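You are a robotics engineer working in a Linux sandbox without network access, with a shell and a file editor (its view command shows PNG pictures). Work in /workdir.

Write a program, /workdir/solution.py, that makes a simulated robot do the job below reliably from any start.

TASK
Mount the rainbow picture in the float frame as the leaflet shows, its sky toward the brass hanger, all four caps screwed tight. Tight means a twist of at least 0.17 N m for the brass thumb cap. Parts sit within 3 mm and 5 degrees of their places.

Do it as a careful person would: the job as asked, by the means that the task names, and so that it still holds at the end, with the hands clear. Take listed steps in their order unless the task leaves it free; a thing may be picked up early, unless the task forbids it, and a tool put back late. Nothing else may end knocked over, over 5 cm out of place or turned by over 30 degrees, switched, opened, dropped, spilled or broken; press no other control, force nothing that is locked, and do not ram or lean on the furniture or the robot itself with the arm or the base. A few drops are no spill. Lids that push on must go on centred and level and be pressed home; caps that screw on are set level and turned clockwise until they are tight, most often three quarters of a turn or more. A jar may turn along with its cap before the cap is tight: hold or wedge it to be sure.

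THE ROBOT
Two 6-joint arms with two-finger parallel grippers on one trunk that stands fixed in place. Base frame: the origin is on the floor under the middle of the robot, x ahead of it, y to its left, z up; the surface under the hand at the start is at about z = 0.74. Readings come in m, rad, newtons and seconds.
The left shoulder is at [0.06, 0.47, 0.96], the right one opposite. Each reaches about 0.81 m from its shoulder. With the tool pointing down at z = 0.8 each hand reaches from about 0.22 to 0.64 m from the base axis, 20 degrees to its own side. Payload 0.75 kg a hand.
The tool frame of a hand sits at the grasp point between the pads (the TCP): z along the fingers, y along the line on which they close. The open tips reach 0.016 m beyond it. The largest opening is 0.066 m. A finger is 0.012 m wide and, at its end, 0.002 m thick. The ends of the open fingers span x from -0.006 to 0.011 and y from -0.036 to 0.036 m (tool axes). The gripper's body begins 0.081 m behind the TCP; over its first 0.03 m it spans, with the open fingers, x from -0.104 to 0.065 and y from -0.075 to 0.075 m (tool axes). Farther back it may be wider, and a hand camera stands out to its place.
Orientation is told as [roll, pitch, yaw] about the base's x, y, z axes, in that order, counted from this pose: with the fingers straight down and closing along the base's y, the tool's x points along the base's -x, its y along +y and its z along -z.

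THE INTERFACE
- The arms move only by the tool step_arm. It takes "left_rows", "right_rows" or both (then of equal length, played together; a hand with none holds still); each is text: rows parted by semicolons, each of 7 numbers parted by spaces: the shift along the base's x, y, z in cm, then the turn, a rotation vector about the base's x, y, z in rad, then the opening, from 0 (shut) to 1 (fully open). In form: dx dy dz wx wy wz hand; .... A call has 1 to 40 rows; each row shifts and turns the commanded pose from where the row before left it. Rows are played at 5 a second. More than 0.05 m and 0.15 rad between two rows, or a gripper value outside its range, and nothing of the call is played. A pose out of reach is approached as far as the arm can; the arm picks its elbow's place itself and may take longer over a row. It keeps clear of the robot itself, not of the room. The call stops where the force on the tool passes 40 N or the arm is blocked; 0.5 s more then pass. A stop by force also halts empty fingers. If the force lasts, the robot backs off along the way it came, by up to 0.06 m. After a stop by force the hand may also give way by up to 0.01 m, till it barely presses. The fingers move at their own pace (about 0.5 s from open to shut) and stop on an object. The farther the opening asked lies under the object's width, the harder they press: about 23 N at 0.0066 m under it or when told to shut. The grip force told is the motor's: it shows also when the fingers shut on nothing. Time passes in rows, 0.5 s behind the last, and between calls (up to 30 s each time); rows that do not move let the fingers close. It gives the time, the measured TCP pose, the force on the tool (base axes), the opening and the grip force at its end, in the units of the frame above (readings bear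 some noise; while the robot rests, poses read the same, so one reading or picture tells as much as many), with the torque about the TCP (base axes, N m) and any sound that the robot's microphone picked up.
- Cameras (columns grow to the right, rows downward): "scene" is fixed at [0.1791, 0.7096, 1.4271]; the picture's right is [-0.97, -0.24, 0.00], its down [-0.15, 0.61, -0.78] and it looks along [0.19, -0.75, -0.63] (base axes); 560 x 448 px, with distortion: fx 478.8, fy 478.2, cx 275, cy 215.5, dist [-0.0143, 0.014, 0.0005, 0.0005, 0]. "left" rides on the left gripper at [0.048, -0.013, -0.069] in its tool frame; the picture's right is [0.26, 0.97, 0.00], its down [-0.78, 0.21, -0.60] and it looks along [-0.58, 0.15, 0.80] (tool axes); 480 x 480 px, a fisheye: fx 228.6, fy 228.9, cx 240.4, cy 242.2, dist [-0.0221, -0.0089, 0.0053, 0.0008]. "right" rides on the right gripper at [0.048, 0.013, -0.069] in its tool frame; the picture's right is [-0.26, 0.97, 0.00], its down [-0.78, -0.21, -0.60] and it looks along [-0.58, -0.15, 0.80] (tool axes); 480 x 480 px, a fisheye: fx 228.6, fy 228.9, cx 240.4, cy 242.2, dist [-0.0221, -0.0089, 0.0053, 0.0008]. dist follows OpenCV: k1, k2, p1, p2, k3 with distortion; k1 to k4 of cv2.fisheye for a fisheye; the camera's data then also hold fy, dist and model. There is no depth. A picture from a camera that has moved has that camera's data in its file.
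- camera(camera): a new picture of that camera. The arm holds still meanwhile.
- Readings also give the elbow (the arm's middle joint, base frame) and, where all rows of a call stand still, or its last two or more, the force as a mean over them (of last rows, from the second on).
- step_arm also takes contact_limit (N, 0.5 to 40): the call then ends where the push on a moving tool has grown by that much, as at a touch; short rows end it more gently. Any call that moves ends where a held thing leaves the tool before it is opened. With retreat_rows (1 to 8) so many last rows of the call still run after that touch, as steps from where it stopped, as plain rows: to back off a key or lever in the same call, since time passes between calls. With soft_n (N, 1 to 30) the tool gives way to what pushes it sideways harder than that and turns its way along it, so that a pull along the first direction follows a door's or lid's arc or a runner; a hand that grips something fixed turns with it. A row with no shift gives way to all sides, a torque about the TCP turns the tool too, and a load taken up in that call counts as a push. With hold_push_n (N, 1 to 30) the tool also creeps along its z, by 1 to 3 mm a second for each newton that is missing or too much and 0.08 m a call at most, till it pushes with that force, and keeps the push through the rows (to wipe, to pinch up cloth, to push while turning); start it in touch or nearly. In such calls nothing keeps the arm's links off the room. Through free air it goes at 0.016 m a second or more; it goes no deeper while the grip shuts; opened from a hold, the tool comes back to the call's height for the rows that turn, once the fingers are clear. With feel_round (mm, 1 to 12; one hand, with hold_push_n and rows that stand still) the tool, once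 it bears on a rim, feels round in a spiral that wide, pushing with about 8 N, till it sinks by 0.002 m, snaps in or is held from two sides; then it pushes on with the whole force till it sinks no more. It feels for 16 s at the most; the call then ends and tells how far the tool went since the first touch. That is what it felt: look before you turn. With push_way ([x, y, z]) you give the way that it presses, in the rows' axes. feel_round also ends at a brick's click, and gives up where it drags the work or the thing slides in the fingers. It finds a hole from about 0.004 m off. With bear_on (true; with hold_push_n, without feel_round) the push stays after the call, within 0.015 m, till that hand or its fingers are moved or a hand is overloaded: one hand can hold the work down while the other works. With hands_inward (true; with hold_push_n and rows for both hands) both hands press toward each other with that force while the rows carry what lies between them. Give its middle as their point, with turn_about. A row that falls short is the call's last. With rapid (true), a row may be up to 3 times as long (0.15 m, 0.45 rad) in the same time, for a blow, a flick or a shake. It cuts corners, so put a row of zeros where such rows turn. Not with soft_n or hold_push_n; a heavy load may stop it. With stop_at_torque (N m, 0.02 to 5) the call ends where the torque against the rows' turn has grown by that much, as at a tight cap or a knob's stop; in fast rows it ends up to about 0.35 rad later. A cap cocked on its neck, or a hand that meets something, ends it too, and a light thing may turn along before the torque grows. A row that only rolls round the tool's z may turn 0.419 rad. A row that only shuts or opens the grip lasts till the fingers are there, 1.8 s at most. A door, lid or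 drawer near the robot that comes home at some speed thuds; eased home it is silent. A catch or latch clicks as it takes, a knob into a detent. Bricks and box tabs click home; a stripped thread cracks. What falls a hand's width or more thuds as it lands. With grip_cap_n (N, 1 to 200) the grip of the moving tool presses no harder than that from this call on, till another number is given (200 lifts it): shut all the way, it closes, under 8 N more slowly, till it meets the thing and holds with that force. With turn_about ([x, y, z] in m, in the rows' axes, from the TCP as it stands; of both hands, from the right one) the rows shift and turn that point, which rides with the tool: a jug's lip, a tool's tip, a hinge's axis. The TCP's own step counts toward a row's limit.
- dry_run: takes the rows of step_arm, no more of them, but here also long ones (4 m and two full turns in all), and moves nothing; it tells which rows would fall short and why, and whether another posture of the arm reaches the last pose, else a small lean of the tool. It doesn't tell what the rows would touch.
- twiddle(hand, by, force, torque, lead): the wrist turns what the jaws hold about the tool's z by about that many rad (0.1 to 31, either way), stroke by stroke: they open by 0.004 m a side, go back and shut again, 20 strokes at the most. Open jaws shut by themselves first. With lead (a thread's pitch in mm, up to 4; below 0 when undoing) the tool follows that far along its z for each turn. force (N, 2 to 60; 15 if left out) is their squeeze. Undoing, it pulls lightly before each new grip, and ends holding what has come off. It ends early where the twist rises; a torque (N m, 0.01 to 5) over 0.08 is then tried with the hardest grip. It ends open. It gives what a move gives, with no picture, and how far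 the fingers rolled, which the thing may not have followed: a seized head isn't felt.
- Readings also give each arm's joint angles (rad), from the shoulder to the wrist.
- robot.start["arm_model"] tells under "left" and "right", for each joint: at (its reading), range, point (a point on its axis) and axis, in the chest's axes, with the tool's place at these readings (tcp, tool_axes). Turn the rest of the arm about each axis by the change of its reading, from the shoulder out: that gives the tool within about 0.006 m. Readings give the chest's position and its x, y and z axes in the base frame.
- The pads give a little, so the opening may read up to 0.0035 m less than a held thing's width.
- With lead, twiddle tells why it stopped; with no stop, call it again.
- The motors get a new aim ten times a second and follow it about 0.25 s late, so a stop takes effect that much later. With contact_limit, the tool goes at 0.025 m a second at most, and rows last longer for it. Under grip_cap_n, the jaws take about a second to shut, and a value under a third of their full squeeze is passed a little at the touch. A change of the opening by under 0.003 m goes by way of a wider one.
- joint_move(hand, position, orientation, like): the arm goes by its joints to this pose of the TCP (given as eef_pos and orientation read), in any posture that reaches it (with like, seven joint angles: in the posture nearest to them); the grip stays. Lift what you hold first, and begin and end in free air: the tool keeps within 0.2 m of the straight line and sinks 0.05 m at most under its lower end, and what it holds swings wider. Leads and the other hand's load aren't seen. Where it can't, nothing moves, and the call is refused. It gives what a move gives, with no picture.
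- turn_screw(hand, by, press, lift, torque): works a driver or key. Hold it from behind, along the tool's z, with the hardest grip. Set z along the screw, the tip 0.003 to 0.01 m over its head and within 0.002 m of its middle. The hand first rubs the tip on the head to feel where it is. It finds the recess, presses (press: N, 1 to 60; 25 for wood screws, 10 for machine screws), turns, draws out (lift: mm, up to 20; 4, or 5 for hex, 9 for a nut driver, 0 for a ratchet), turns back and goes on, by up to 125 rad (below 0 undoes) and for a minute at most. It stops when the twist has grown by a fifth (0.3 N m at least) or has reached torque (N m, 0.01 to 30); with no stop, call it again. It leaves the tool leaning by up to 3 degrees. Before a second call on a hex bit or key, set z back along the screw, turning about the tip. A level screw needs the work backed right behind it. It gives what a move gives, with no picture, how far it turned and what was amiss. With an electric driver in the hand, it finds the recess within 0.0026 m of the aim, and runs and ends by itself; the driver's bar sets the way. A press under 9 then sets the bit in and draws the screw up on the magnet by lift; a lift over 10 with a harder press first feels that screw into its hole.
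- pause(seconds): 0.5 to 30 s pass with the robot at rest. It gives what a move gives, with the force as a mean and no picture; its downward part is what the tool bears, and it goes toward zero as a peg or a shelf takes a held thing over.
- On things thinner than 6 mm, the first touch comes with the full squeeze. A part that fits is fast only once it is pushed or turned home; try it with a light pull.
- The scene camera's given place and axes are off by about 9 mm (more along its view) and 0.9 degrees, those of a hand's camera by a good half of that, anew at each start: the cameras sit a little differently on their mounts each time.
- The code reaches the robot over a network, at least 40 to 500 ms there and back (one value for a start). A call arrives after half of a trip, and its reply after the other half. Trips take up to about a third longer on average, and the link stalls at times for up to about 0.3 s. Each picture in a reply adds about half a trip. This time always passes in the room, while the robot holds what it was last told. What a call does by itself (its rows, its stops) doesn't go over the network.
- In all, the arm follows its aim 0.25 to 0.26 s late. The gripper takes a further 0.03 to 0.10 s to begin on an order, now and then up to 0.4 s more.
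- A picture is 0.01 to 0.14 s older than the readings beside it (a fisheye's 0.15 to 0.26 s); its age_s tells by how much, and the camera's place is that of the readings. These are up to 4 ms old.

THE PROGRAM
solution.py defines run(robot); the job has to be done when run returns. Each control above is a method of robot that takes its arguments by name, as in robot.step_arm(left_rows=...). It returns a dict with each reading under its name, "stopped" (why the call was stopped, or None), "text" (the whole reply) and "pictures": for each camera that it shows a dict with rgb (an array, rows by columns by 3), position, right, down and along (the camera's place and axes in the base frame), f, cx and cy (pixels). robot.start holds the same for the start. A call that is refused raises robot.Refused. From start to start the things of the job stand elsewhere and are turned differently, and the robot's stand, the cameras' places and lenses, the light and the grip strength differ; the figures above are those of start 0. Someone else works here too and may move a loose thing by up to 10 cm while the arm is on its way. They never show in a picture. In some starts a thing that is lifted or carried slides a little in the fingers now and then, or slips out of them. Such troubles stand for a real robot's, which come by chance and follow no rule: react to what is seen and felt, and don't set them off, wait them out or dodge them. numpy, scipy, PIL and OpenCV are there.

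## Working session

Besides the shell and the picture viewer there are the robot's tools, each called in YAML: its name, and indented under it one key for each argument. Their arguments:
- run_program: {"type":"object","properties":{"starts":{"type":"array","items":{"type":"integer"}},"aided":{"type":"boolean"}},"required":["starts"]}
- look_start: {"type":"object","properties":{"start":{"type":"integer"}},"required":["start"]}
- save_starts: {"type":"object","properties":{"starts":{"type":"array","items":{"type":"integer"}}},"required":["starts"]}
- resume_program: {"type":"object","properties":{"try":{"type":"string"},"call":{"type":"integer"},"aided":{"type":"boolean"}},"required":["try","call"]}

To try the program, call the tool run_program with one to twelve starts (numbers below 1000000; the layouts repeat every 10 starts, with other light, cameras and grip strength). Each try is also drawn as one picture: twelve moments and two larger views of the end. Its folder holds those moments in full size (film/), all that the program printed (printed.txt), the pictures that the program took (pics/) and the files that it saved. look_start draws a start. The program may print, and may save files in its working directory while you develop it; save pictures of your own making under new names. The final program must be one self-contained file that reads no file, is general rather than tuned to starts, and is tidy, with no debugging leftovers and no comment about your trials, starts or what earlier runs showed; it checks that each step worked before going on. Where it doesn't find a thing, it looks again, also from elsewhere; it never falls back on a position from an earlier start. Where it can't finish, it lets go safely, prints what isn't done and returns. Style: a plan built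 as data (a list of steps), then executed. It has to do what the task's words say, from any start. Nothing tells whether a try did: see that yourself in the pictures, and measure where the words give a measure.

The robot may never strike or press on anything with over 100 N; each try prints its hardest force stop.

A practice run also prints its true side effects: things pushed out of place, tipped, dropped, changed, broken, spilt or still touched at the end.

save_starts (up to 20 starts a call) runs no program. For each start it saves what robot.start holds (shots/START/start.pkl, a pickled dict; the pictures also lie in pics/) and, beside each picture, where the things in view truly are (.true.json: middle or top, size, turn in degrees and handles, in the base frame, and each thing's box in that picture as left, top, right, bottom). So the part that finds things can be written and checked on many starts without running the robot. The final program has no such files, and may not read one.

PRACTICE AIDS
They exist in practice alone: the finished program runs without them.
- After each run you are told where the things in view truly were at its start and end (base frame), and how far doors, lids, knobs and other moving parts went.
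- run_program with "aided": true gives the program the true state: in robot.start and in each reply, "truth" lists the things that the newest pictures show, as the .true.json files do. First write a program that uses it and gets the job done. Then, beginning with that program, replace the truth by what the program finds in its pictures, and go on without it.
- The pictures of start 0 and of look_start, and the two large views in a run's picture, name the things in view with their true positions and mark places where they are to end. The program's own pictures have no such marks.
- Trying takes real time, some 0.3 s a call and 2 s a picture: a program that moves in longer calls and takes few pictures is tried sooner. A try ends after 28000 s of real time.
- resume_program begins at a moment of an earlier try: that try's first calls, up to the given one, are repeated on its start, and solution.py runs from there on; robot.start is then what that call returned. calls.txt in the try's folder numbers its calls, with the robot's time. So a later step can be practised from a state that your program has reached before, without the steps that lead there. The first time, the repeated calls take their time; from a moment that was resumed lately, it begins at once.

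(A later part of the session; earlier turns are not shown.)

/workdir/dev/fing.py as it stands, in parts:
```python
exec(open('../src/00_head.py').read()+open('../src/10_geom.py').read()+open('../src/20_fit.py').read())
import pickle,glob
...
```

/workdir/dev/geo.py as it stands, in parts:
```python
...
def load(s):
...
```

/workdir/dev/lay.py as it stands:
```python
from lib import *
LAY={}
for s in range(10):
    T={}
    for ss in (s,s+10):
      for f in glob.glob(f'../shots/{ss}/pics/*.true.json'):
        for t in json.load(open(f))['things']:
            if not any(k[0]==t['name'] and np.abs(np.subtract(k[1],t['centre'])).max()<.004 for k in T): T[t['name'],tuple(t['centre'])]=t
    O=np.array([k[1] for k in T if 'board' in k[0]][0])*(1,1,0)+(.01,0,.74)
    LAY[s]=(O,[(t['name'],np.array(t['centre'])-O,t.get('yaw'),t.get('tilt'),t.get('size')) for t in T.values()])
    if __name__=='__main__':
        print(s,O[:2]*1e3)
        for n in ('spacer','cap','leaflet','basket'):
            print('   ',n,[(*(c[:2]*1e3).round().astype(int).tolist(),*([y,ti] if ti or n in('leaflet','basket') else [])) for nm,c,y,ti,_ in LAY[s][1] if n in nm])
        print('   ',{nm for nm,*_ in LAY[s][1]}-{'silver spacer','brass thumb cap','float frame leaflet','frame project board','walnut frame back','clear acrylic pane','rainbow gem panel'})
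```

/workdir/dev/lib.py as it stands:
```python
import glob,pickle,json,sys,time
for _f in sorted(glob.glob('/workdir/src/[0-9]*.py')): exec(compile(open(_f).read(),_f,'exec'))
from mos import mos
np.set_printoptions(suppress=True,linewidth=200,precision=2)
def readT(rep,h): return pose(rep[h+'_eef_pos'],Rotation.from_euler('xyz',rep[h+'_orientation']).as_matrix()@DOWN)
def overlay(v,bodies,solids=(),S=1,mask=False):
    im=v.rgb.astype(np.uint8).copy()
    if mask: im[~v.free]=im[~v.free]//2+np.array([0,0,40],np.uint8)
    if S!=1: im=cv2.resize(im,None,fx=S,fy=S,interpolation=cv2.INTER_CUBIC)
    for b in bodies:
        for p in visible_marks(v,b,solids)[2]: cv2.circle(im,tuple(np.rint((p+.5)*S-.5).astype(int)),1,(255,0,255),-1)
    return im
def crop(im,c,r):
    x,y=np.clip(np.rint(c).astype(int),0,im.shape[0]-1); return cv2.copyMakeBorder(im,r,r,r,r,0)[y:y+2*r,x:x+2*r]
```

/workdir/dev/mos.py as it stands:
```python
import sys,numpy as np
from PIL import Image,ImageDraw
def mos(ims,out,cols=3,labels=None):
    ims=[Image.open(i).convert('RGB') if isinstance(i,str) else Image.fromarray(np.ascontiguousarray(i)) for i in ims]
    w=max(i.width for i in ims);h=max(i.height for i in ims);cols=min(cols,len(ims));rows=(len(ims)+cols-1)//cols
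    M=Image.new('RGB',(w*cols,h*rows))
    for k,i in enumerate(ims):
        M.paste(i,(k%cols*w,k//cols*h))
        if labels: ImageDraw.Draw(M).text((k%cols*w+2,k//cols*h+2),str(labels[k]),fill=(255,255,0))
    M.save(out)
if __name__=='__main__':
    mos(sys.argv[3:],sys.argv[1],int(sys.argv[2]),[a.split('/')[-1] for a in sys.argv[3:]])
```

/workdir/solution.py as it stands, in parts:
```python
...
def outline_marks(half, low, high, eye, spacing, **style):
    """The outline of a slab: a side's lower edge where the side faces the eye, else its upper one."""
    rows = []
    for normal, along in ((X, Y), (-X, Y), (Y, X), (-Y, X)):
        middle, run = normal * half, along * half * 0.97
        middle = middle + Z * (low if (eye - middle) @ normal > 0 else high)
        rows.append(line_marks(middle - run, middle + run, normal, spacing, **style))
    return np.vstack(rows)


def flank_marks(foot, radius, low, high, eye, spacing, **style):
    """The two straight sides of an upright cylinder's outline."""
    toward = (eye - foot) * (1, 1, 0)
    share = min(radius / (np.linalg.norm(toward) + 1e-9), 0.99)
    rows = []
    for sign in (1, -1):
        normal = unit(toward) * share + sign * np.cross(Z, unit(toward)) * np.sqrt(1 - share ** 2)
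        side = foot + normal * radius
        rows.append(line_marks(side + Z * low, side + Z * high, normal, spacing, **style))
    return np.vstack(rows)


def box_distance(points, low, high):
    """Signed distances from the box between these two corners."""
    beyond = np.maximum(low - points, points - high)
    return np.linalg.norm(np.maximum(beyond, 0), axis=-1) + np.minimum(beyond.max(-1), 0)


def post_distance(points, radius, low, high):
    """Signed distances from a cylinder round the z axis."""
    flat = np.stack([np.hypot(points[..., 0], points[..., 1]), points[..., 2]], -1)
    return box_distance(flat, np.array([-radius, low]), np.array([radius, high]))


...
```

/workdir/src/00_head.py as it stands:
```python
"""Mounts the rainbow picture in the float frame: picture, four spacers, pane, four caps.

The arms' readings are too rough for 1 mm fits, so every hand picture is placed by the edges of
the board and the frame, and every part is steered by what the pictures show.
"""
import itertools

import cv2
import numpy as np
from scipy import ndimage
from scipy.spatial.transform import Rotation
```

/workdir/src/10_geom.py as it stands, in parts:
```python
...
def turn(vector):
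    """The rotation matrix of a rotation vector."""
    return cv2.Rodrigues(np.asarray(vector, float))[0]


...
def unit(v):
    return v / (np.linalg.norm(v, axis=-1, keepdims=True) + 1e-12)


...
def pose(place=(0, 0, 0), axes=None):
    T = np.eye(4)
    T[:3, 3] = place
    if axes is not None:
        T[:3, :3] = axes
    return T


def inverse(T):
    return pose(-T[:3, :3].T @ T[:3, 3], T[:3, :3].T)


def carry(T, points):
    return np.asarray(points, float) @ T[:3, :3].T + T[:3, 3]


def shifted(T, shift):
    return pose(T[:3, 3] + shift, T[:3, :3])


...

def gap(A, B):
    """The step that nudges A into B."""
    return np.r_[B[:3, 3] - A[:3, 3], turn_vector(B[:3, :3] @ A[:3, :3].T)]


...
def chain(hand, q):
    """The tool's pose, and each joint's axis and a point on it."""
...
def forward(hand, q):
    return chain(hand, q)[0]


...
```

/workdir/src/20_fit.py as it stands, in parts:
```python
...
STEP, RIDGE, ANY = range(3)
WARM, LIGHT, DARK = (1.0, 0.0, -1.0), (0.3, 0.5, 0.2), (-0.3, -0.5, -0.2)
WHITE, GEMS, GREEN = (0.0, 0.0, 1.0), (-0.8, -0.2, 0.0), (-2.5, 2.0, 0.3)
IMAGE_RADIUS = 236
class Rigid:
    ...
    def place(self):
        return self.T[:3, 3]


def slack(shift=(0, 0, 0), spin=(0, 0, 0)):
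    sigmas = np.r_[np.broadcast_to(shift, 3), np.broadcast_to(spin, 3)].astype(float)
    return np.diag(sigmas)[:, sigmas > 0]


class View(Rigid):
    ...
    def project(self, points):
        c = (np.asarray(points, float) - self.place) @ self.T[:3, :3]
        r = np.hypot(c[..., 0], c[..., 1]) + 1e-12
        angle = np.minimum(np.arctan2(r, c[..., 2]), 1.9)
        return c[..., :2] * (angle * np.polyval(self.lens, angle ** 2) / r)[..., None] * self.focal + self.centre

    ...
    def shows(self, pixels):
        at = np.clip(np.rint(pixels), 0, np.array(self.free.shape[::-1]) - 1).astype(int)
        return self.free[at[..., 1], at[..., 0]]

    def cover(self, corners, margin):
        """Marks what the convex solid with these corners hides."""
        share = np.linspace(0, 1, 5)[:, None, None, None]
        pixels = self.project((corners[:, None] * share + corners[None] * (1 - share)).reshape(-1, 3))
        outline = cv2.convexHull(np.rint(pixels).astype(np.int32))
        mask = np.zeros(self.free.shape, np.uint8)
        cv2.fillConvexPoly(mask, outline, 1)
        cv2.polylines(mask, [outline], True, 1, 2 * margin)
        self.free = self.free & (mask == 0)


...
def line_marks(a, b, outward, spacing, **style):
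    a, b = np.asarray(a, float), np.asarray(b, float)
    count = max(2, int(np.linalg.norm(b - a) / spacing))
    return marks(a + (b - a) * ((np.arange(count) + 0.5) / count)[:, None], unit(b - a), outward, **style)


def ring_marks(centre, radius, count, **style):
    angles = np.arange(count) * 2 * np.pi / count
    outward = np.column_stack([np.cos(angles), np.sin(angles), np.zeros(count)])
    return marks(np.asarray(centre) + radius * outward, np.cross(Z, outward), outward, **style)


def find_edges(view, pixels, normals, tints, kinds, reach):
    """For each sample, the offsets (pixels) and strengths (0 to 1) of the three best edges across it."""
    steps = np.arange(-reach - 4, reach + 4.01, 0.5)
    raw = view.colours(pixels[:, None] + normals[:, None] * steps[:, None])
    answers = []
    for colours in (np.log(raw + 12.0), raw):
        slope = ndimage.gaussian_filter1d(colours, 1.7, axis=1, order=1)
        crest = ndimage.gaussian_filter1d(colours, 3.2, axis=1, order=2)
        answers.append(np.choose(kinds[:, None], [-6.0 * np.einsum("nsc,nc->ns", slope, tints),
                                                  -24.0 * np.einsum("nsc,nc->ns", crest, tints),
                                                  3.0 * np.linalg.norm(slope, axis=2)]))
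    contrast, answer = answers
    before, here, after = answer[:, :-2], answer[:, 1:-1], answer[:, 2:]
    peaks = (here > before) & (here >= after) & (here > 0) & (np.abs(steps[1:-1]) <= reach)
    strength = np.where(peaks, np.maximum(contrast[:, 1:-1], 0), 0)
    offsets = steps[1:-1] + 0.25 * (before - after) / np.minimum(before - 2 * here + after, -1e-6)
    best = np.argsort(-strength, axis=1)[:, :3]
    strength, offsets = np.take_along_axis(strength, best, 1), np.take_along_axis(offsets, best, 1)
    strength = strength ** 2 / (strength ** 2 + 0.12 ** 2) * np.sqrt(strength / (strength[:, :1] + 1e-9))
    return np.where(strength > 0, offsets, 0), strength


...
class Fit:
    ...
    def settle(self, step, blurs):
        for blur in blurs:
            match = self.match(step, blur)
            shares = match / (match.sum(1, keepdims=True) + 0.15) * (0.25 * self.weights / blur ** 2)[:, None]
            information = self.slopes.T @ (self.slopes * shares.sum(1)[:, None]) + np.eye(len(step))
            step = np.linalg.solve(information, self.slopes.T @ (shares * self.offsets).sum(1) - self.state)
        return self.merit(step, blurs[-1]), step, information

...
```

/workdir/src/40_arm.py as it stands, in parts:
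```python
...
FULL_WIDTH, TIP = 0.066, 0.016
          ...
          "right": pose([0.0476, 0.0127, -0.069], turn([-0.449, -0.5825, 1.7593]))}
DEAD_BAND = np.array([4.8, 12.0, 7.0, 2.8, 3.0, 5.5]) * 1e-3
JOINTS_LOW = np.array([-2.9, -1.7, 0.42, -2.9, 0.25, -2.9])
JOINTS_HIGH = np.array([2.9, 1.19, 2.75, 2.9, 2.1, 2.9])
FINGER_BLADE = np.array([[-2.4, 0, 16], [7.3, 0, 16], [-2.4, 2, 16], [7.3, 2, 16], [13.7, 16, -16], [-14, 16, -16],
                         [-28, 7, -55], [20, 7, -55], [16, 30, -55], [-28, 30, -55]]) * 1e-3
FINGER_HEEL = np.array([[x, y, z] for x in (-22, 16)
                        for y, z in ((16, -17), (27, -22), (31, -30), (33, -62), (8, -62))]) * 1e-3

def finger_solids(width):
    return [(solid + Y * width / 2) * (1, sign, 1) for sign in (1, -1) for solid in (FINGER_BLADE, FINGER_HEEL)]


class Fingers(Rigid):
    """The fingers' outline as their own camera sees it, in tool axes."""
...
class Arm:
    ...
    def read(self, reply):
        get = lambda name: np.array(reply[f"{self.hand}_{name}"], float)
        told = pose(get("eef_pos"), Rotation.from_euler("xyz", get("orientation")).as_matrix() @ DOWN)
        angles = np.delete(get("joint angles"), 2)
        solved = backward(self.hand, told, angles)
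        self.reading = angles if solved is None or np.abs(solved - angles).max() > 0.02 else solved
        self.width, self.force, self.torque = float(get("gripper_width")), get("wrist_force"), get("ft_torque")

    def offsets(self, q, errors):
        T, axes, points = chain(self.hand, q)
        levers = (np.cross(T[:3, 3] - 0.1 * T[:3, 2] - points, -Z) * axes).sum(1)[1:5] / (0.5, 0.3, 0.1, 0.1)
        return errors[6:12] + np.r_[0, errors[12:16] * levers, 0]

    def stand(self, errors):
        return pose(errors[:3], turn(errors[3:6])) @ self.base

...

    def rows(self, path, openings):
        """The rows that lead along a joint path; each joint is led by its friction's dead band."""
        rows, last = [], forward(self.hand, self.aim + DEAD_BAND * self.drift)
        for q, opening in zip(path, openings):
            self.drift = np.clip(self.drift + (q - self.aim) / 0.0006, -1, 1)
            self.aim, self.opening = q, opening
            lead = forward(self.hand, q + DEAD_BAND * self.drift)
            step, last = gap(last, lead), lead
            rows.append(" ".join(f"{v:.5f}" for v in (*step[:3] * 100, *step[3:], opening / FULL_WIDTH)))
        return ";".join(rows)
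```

View /workdir/dev/a.png

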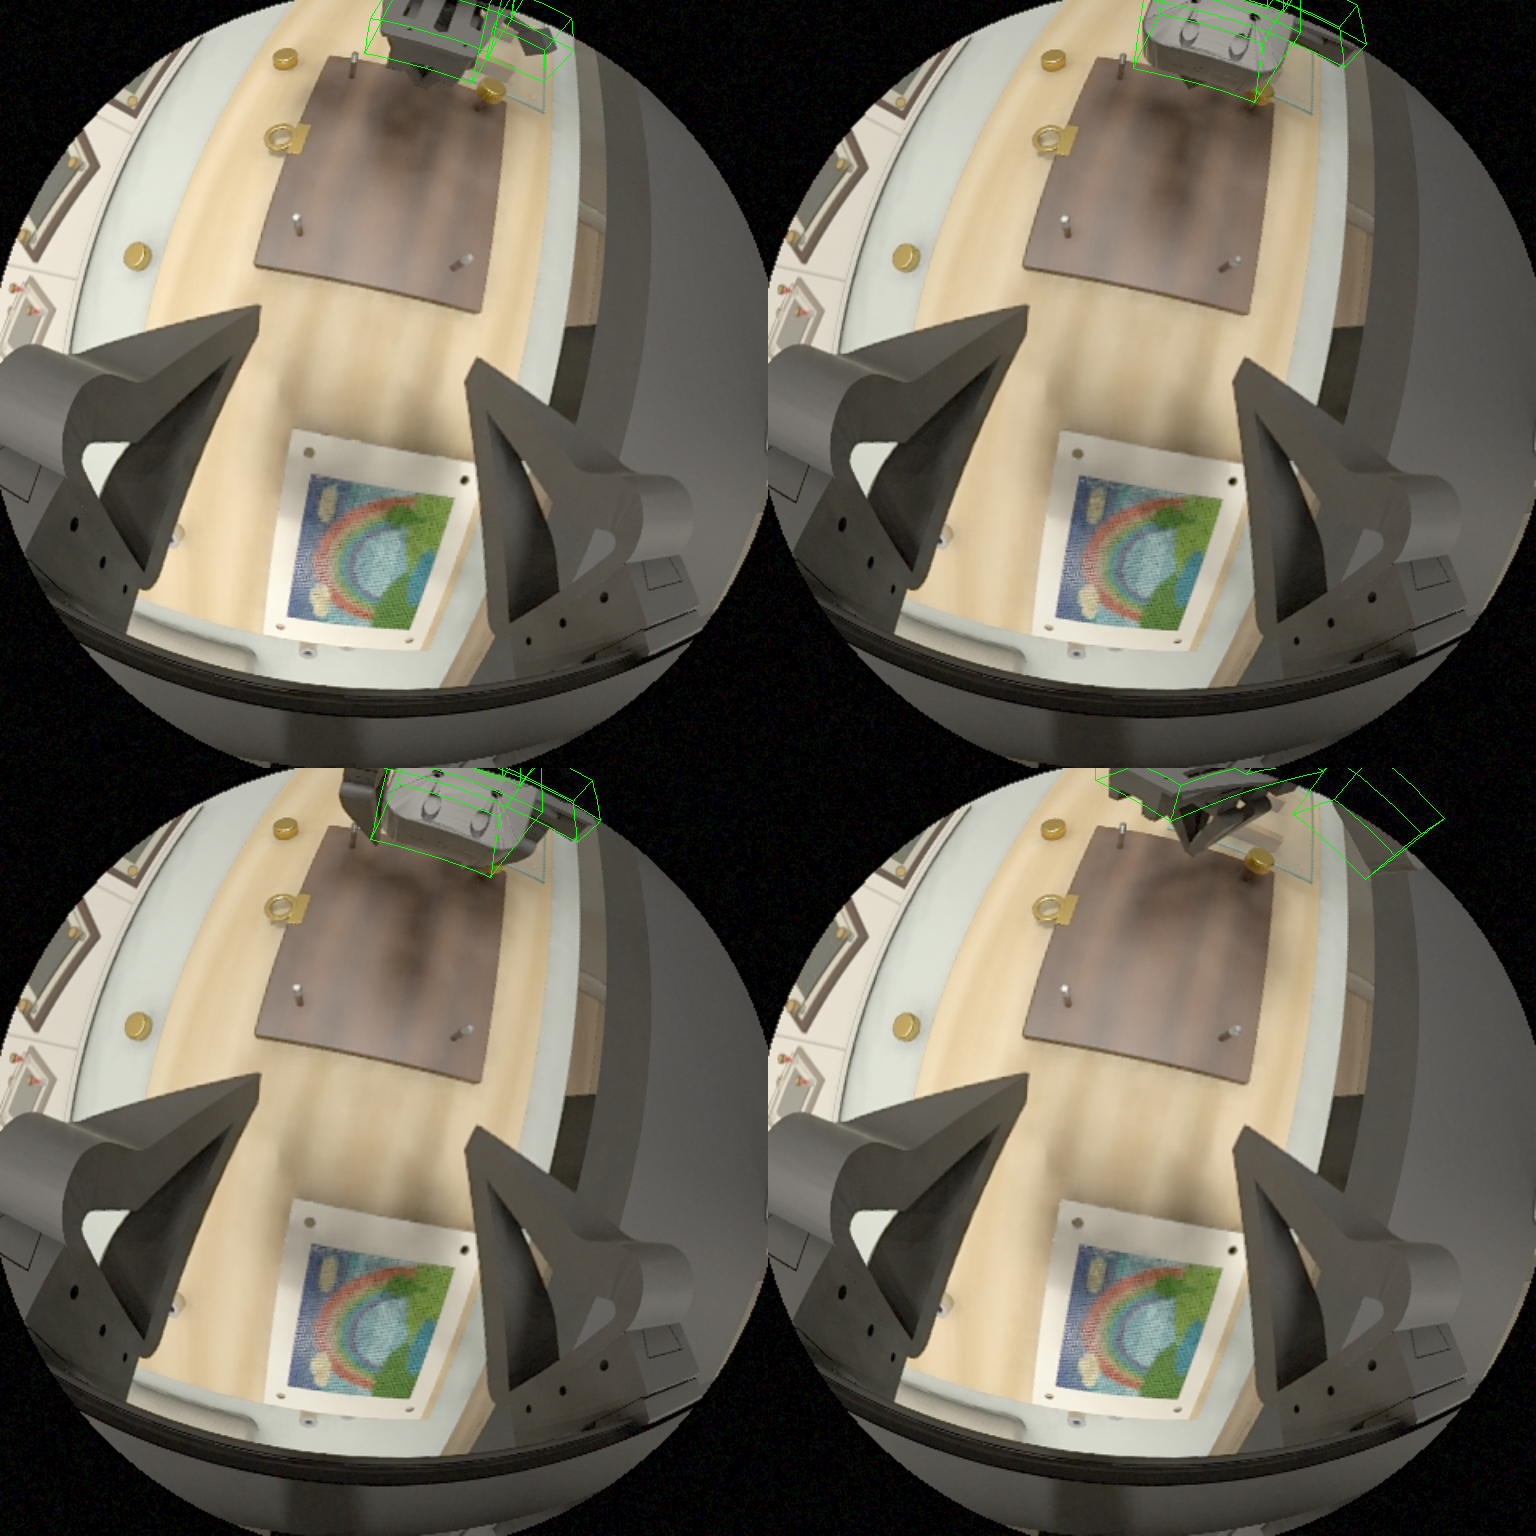

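```bash
cd /workdir/dev && cat geo2.py | tail -8; cat > crops.py <<'E'
from lib import *
import geo
from lay import LAY
def old():
    Ts=iter(pickle.load(open('Ts.pkl','rb'))); out={}
    for s in (0,5,9):
        vs=geo.load(s)
        for v in vs: v.T=shifted(next(Ts),-LAY[s][0]); v.slack=slack()
        out[s]=vs
    return out
if __name__=='__main__':
    ims=[]; rng=np.random.default_rng(1)
    for s,vs in old().items():
        for nm,c,y,ti,_ in LAY[s][1]:
            if 'spacer' in nm or 'cap' in nm and len(ims)%3==0:
                g=[v for v in vs if v.shows(v.project(c)) and np.linalg.norm(v.place-c)<.33]; g.sort(key=lambda v:np.linalg.norm(v.place-c))
                for k in np.linspace(0,len(g)-1,4).astype(int) if g else []:
                    v=g[k]; d=np.linalg.norm(v.place-c); ims.append(cv2.resize(crop(v.rgb.astype(np.uint8),v.project(c),int(229*.03/d)),(120,120),interpolation=cv2.INTER_CUBIC))
    mos(ims,'a.png',12)
E
rm a.png; python3 crops.py
```

```text
        for n in g: R.setdefault(n,[]).append(o[(names[idx]==n)&(wt>.1)])
    d=np.linalg.solve(H,b)
    for k,x in zip(keys,d): G[k]+=x
    for v,(A,Bm,bc) in zip(V,back): v.T=nudged(v.T,A@(bc-Bm.T@d)); v.cov=A
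  print(' '.join('%s %.1f'%(k,G[k]*1e3) for k in keys)); return R
R=ba(V,G,(4,3,3,2,2)); print({n:round(float(np.median(np.abs(np.concatenate(r)))),2) for n,r in R.items()})
pickle.dump([dict(T=v.T,read=v.read,M=v.M,h=v.h,start=v.start,q=v.e['q'],s=v.e['s'],cov=v.cov,eef=readT(v.e['rep'],v.h),jq=np.delete(v.e['rep'][v.h+'_joint angles'],2)) for v in V],open('loc.pkl','wb'))
for s,h in((0,'left'),(0,'right'),(9,'left'),(5,'right')): ba([v for v in V if v.start==s and v.h==h],dict(G),(2,2))
```

View /workdir/dev/a.png

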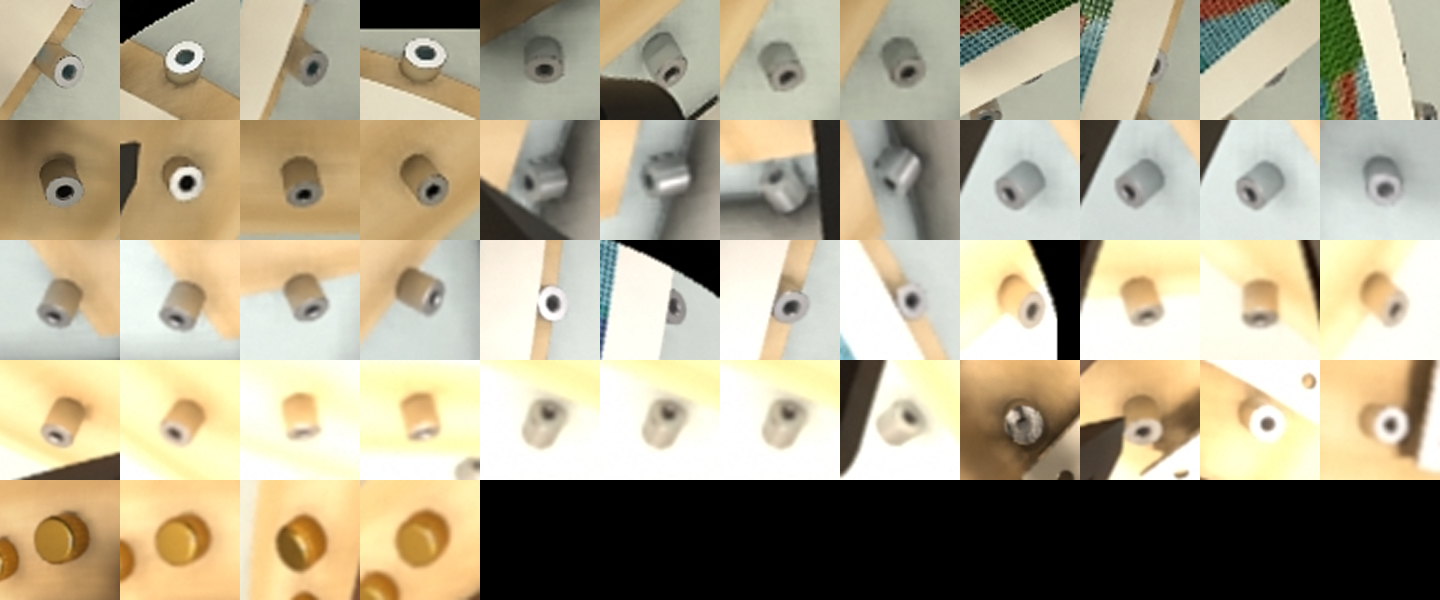

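```bash
cd /workdir && mkdir -p old && cp -r src old/src_v1 && python3 - <<'E'
import re
def sub(f,a,b,n=1):
    s=open(f).read(); assert a in s,(f,a); open(f,'w').write(s.replace(a,b,n))
sub('src/10_geom.py','''def gap(A, B):''','''def turned_about(T, point, vector):
    return pose(point, turn(vector)) @ shifted(T, -point)


def gap(A, B):''')
sub('src/20_fit.py','''        pixels = self.project((corners[:, None] * share + corners[None] * (1 - share)).reshape(-1, 3))
        outline = cv2.convexHull(np.rint(pixels).astype(np.int32))
''','''        points = (corners[:, None] * share + corners[None] * (1 - share)).reshape(-1, 3)
        points = points[unit(points - self.place) @ self.T[:3, 2] > 0]
        if len(points) < 3:
            return
        outline = cv2.convexHull(np.rint(self.project(points)).astype(np.int32))
''')
sub('src/20_fit.py','''def find_edges(''','''def carry_marks(T, rows):
    return np.hstack([carry(T, rows[:, :3]), rows[:, 3:6] @ T[:3, :3].T, rows[:, 6:9] @ T[:3, :3].T, rows[:, 9:]])


def find_edges(''')
E
cat > src/30_things.py <<'E'


# ---------------------------------------------------------------- the kit
# Kit axes: the origin lies on the table under the frame's place on the board, x toward the hanger, z up.

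TABLE_HEIGHT = 0.74
BOARD_HALF, BOARD_TOP, BOARD_PLACE = np.array([0.1593, 0.3994, 0.0]), 0.009, np.array([-0.01, 0.0, 0.0])
BACK_HALF, BACK_TOP = np.array([0.0898, 0.1145, 0.0]), 0.0222
HANGER = np.array([[0.075, -0.016, BOARD_TOP], [0.115, 0.016, 0.026]])
PLATE_HALF, PLATE_THICK = np.array([0.075, 0.1, 0.0]), 0.004
PICTURE_HALF = np.array([0.0557, 0.0697, 0.0])
REST_PLACES = np.array([[-0.07, 0.27, 0.033], [-0.07, -0.27, 0.033]])
STUD_TOP, STUD_RADIUS, HOLE_RADIUS = 0.0587, 0.0028, 0.0039
STUDS = np.array([[x, y, 0.0] for x in (0.06, -0.06) for y in (0.085, -0.085)])


def outline_marks(half, low, high, eye, spacing, **style):
    """The outline of a slab: a side's lower edge where the side faces the eye, else its upper one."""
    rows = []
    for normal, along in ((X, Y), (-X, Y), (Y, X), (-Y, X)):
        middle, run = normal * half, along * half * 0.97
        middle = middle + Z * (low if (eye - middle) @ normal > 0 else high)
        rows.append(line_marks(middle - run, middle + run, normal, spacing, **style))
    return np.vstack(rows)


def flank_marks(foot, radius, low, high, eye, spacing, **style):
    """The two straight sides of an upright cylinder's outline."""
    toward = (eye - foot) * (1, 1, 0)
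    share = min(radius / (np.linalg.norm(toward) + 1e-9), 0.99)
    rows = []
    for sign in (1, -1):
        normal = unit(toward) * share + sign * np.cross(Z, unit(toward)) * np.sqrt(1 - share ** 2)
        side = foot + normal * radius
        rows.append(line_marks(side + Z * low, side + Z * high, normal, spacing, **style))
    return np.vstack(rows)


def box_distance(points, low, high):
    """Signed distances from the box between these two corners."""
    beyond = np.maximum(low - points, points - high)
    return np.linalg.norm(np.maximum(beyond, 0), axis=-1) + np.minimum(beyond.max(-1), 0)


def post_distance(points, radius, low, high):
    """Signed distances from a cylinder round the z axis."""
    flat = np.stack([np.hypot(points[..., 0], points[..., 1]), points[..., 2]], -1)
    return box_distance(flat, np.array([-radius, low]), np.array([radius, high]))


def sliding(shift, spin=0.0):
    """The slack of something that lies on a level surface."""
    return slack((shift, shift, 0), (0, 0, spin))


class Slab(Rigid):
    half, low, high = None, 0.0, 0.0

    def bounds(self):
        return Z * self.low - self.half, Z * self.high + self.half

    def distance(self, points):
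        return box_distance(self.local(points), *self.bounds())

    def hides(self, eye, points):
        eye, points = self.local(eye), self.local(points)
        low, high = self.bounds()
        rim = np.array([0.0015, 0.0015, 0.0])
        a, b = ((corner - eye) / (points - eye + 1e-12) for corner in (low - rim, high + rim))
        enters, leaves = np.minimum(a, b).max(-1), np.maximum(a, b).min(-1)
        return (enters < leaves) & (enters < 0.98) & (leaves > 0)

    def spans(self, points, margin=0.0):
        return (np.abs(self.local(points)[..., :2]) < self.half[:2] + margin).all(-1)


class Board(Slab):
    half, high = BOARD_HALF, BOARD_TOP

    def marks(self, eye):
        return outline_marks(self.half, self.low, self.high, eye, 0.01, tint=WARM)


class Rests(Slab):
    """The pair of bars that a plate is laid out on."""
    half, low = np.array([0.042, 0.057, 0.0]), -0.024


class Back(Slab):
    """The frame's back with its studs, and what has been mounted on it."""
    half, low, high = BACK_HALF, BOARD_TOP, BACK_TOP

    def __init__(self, T):
        super().__init__(T)
        self.mounted = {}

    def mount(self, thing):
        self.mounted[thing] = inverse(self.T) @ thing.T

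    def marks(self, eye):
        panels = [carry_marks(T, thing.marks(carry(inverse(T), eye), holes=False))
                  for thing, T in self.mounted.items() if isinstance(thing, Panel)]
        return np.vstack([outline_marks(self.half, self.low, self.high, eye, 0.005, tint=DARK), *panels])

    def stud(self, index, height=STUD_TOP):
        return carry(self.T, STUDS[index] + Z * height)

    def distance(self, points):
        local = self.local(points)
        studs = post_distance(np.abs(local) - STUDS[0], STUD_RADIUS, 0, STUD_TOP)
        return np.min([super().distance(points), studs, box_distance(local, *HANGER)], axis=0)


class Plate(Slab):
    """A plate with four holes; its origin is the middle of its underside, which ends at the height seat."""
    half, high = PLATE_HALF, PLATE_THICK


class Panel(Plate):
    name, seat = "picture", BACK_TOP

    def marks(self, eye, holes=True):
        rings = [ring_marks(hole + Z * PLATE_THICK, HOLE_RADIUS, 8, tint=NO_BLUE)
                 for hole in STUDS if holes and np.linalg.norm(hole - eye) < 0.2]
        return np.vstack([outline_marks(self.half, 0.0038, 0.0038, eye, 0.006, tint=WHITE),
                          outline_marks(PICTURE_HALF, 0.0044, 0.0044, eye, 0.006, tint=GEMS, weight=0.6), *rings])


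class Pane(Plate):
    name, seat = "pane", 0.0442

    def marks(self, eye):
        return outline_marks(self.half - (0.0005, 0.0004, 0), 0.0022, 0.0022, eye, 0.005, tint=GREEN, kind=RIDGE)

    def hides(self, eye, points):
        return np.zeros(points.shape[:-1], bool)


class Part(Rigid):
    """A small round part; its origin is its middle, which ends at the height seat, and z is its axis."""
    radius = height = None

    @property
    def axis(self):
        return self.T[:3, 2]

    @property
    def lying(self):
        return abs(self.axis[2]) < 0.7

    def distance(self, points):
        return post_distance(self.local(points), self.radius, -self.height / 2, self.height / 2)

    def marks(self, eye):
        face = Z * np.copysign(self.height / 2, eye[2])
        near, far = (ring_marks(end, self.radius, 20, kind=ANY) for end in (face, -face))
        facing = (unit(eye - near[:, :3]) * near[:, 6:9]).sum(1)
        rows = [near[facing < 0.3], far[facing > 0.2]]
        if facing.max() > 0.25:
            ends = 0.42 * self.height
            rows.append(flank_marks(np.zeros(3), self.radius, -ends, ends, eye, 0.003 / facing.max(), kind=ANY))
        if unit(eye - face) @ unit(face) > 0.3 and self.bore(face[2]):
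            rows.append(ring_marks(face, self.bore(face[2]), 10, tint=DARK))
        return np.vstack(rows)


class Spacer(Part):
    name, radius, height, seat = "spacer", 0.009, 0.018, 0.0352

    @staticmethod
    def bore(end):
        return 0.0039


class Cap(Part):
    name, radius, height, seat = "cap", 0.012, 0.015, 0.0557

    @staticmethod
    def bore(end):
        return 0.0035 * (end < 0)


class Kit:
    """Where everything is believed to be."""

    def __init__(self):
        self.board, self.back = Board(pose(BOARD_PLACE)), Back(pose())
        self.rests = [Rests(pose(place)) for place in REST_PLACES]
        self.plates, self.parts = [], []

    def landmarks(self):
        return [self.board, self.back, *self.plates]

    def screens(self):
        """What may hide an edge."""
        return [self.back, *self.plates, *self.rests]

    def obstacles(self):
        for thing, T in self.back.mounted.items():
            thing.T = self.back.T @ T
        return [self.board, self.back, *self.rests, *self.plates, *self.parts, *self.back.mounted]

    def clearance(self, points, but=()):
        return min(points[..., 2].min(), *(thing.distance(points).min() for thing in self.obstacles() if thing not in but))

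    def floor(self, point):
        """The height of what a small part at this point stands on."""
        slabs = [thing for thing in self.obstacles() if isinstance(thing, (Board, Back, Plate)) and thing.spans(point)]
        return max([0.0] + [slab.place[2] + slab.high for slab in slabs])


def trespass(points):
    """How far points stray from the room over the board, outside which other things may stand."""
    x, y, z = np.moveaxis(points - BOARD_PLACE, -1, 0)
    beyond, beside = x - BOARD_HALF[0], np.abs(y) - BOARD_HALF[1]
    return np.maximum(0, np.max([beyond - 0.035 - 0.45 * z, np.minimum(beside - 0.025, 0.085 - z), beside - 0.17], axis=0))
E
python3 - <<'E'
def sub(f,a,b,n=1):
    s=open(f).read(); assert a in s,(f,a); open(f,'w').write(s.replace(a,b,n))
sub('/workdir/src/20_fit.py','''        return self.T[:3, 3]
''','''        return self.T[:3, 3]

    def local(self, points):
        return carry(inverse(self.T), points)
''')
sub('/workdir/src/20_fit.py','WHITE, GEMS, GREEN = (0.0, 0.0, 1.0), ','WHITE, NO_BLUE, GEMS, GREEN = (0.0, 0.0, 1.0), (0.0, 0.0, -1.0), ')
sub('/workdir/src/20_fit.py','c = (np.asarray(points, float) - self.place) @ self.T[:3, :3]','c = self.local(points)')
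f='/workdir/src/40_arm.py'
sub(f,'DEAD_BAND = np.array([4.8, 12.0, 7.0, 2.8, 3.0, 5.5]) * 1e-3','DEAD_BAND = np.array([5.0, 11.5, 7.0, 2.2, 2.0, 6.0]) * 1e-3')
sub(f,'JOINTS_LOW = np.array([-2.9, -1.7, 0.42, -2.9, 0.25, -2.9])','JOINTS_LOW = np.array([-2.9, -0.7, 0.55, -2.9, 0.22, -2.95])')
sub(f,'JOINTS_HIGH = np.array([2.9, 1.19, 2.75, 2.9, 2.1, 2.9])','JOINTS_HIGH = np.array([2.9, 1.19, 2.75, 2.9, 2.15, 2.95])')
sub(f,'''

def finger_solids(width):
    return [(solid + Y * width / 2) * (1, sign, 1) for sign in (1, -1) for solid in (FINGER_BLADE, FINGER_HEEL)]
''','''
# A finger's cross-sections: z, least x, greatest x, thickness.
FINGER_SECTIONS = np.array([[-80, -28, 20, 33], [-55, -28, 20, 33], [-30, -20, 16, 31], [-22, -17, 15, 27],
                            [-16, -14, 13.7, 16], [16, -3, 8, 2.3]]) * 1e-3
# Opposite corners of the gripper's rail, side block, camera and wrist.
HAND_BOXES = np.array([[[-28, -75, -105], [24, 75, -81]], [[-104, -28, -135], [-28, 28, -92]],
                       [[24, -30, -100], [65, 30, -66]], [[-32, -32, -225], [32, 32, -105]]]) * 1e-3


def finger_solids(width):
    return [(solid + Y * width / 2) * (1, sign, 1) for sign in (1, -1) for solid in (FINGER_BLADE, FINGER_HEEL)]


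def lattice(low, high, spacing):
    """Points on the faces of a box, no farther apart than spacing."""
    runs = [np.linspace(a, b, int(np.ceil((b - a) / spacing)) + 1) for a, b in zip(low, high)]
    points = np.array(list(itertools.product(*runs)))
    return points[((points == low) | (points == high)).any(1)]


@functools.cache
def hand_points(width):
    """Points on the skin of a hand, in tool axes."""
    finger = []
    for z in TIP + 0.008 - np.geomspace(0.008, 0.1, 16):
        low, high, thick = (np.interp(z, FINGER_SECTIONS[:, 0], column) for column in FINGER_SECTIONS.T[1:])
        finger += [(x, y + width / 2, z) for x, y in lattice((low, 0), (high, thick), 0.01)]
    return np.vstack([finger, np.multiply(finger, (1, -1, 1)), *(lattice(*box, 0.02) for box in HAND_BOXES)])


def gravity_levers(hand, q):
    """The lever of the hand's weight about each joint, and that of the elbow's weight."""
    T, axes, points = chain(hand, q)
    return [(np.cross(weight - points, -Z) * axes).sum(1) for weight in (T[:3, 3] - 0.1 * T[:3, 2], points[2])]
''')
sub(f,'''        T, axes, points = chain(self.hand, q)
        levers = (np.cross(T[:3, 3] - 0.1 * T[:3, 2] - points, -Z) * axes).sum(1)[1:5] / (0.5, 0.3, 0.1, 0.1)
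''','''        levers = gravity_levers(self.hand, q)[0][1:5] / (0.5, 0.3, 0.1, 0.1)
''')
s=open(f).read(); s=s[:s.index('    def rows(')]+'''    def settle(self, q):
        """Takes in that the arm has come to rest at q in free air; half of a small miss is chance."""
        miss = np.linalg.norm(forward(self.hand, q)[:3, 3] - forward(self.hand, self.aim)[:3, 3])
        self.aim = self.aim + (q - self.aim) * np.interp(miss, (0.002, 0.006), (0.55, 1.0))

    def command(self):
        """The pose to ask for, so that the soft joints stop at the aim despite weight and friction."""
        hand, elbow = gravity_levers(self.hand, self.aim)
        sag = hand * (0, 0.027, 0.035, 0.07, 0.07, 0) + elbow * (0, 0.038, 0, 0, 0, 0)
        return forward(self.hand, self.aim - sag + DEAD_BAND * self.drift)

    def rows(self, path, openings):
        """The rows that lead along a joint path."""
        rows, last = [], self.command()
        for q, opening in zip(path, openings):
            self.drift = np.clip(self.drift + (q - self.aim) / 0.0006, -1, 1)
            self.aim, self.opening = q, opening
            lead = self.command()
            step, last = gap(last, lead), lead
            rows.append(" ".join(f"{v:.5f}" for v in (*step[:3] * 100, *step[3:], opening / FULL_WIDTH)))
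        return ";".join(rows)
'''
open(f,'w').write(s)
E
cd dev; python3 - <<'E'
from lib import *
d=pickle.load(open('../shots/0/start.pkl','rb')); print([(j['range']) for j in d['arm_model']['left']['joints']] if 'joints' in d['arm_model']['left'] else d['arm_model']['left'].keys())
L=pickle.load(open('../runs/008_start3/log.pkl','rb'))['log']
for i in (52,53,54,73,75): print(L[i][2]['left_joint angles'],L[i][2]['right_joint angles'])
E
```

```text
Traceback (most recent call last):
  File "<stdin>", line 1, in <module>
  File "/workdir/dev/lib.py", line 2, in <module>
    for _f in sorted(glob.glob('/workdir/src/[0-9]*.py')): exec(compile(open(_f).read(),_f,'exec'))
                                                           ~~~~^^^^^^^^^^^^^^^^^^^^^^^^^^^^^^^^^^^^
  File "/workdir/src/40_arm.py", line 34, in <module>
    @functools.cache
     ^^^^^^^^^
NameError: name 'functools' is not defined. Did you forget to import 'functools'?
```

```bash
cd /workdir && sed -i 's/^import itertools/import functools\nimport itertools/' src/00_head.py; cd dev; python3 - <<'E'
from lib import *
d=pickle.load(open('../shots/0/start.pkl','rb')); print([(j['range']) for j in d['arm_model']['left']['joints']] if 'joints' in d['arm_model']['left'] else d['arm_model']['left'].keys())
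L=pickle.load(open('../runs/008_start3/log.pkl','rb'))['log']
for i in (52,53,54,73,75): print(L[i][2]['left_joint angles'],L[i][2]['right_joint angles'])
E
```

```text
dict_keys(['at', 'range', 'point', 'axis', 'slides', 'tcp', 'tool_axes'])
[0.778, 1.025, 0.0, 1.087, 1.056, 0.717, 3.056] [0.264, 0.602, 0.0, 1.843, 1.037, 0.874, 2.562]
[0.759, 0.979, 0.0, 1.164, 1.093, 0.712, 2.988] [0.237, 0.592, 0.0, 1.854, 1.025, 0.89, 2.546]
[0.75, 0.887, 0.0, 1.201, 1.031, 0.745, 3.058] [0.237, 0.592, 0.0, 1.855, 1.025, 0.89, 2.546]
[0.775, 0.923, 0.0, 1.016, 0.995, 0.796, -3.061] [-0.569, 0.702, 0.0, 1.909, 0.942, 1.766, 2.026]
[0.775, 0.939, 0.0, 1.014, 0.988, 0.791, -3.061] [-0.569, 0.702, 0.0, 1.911, 0.942, 1.766, 2.026]
```

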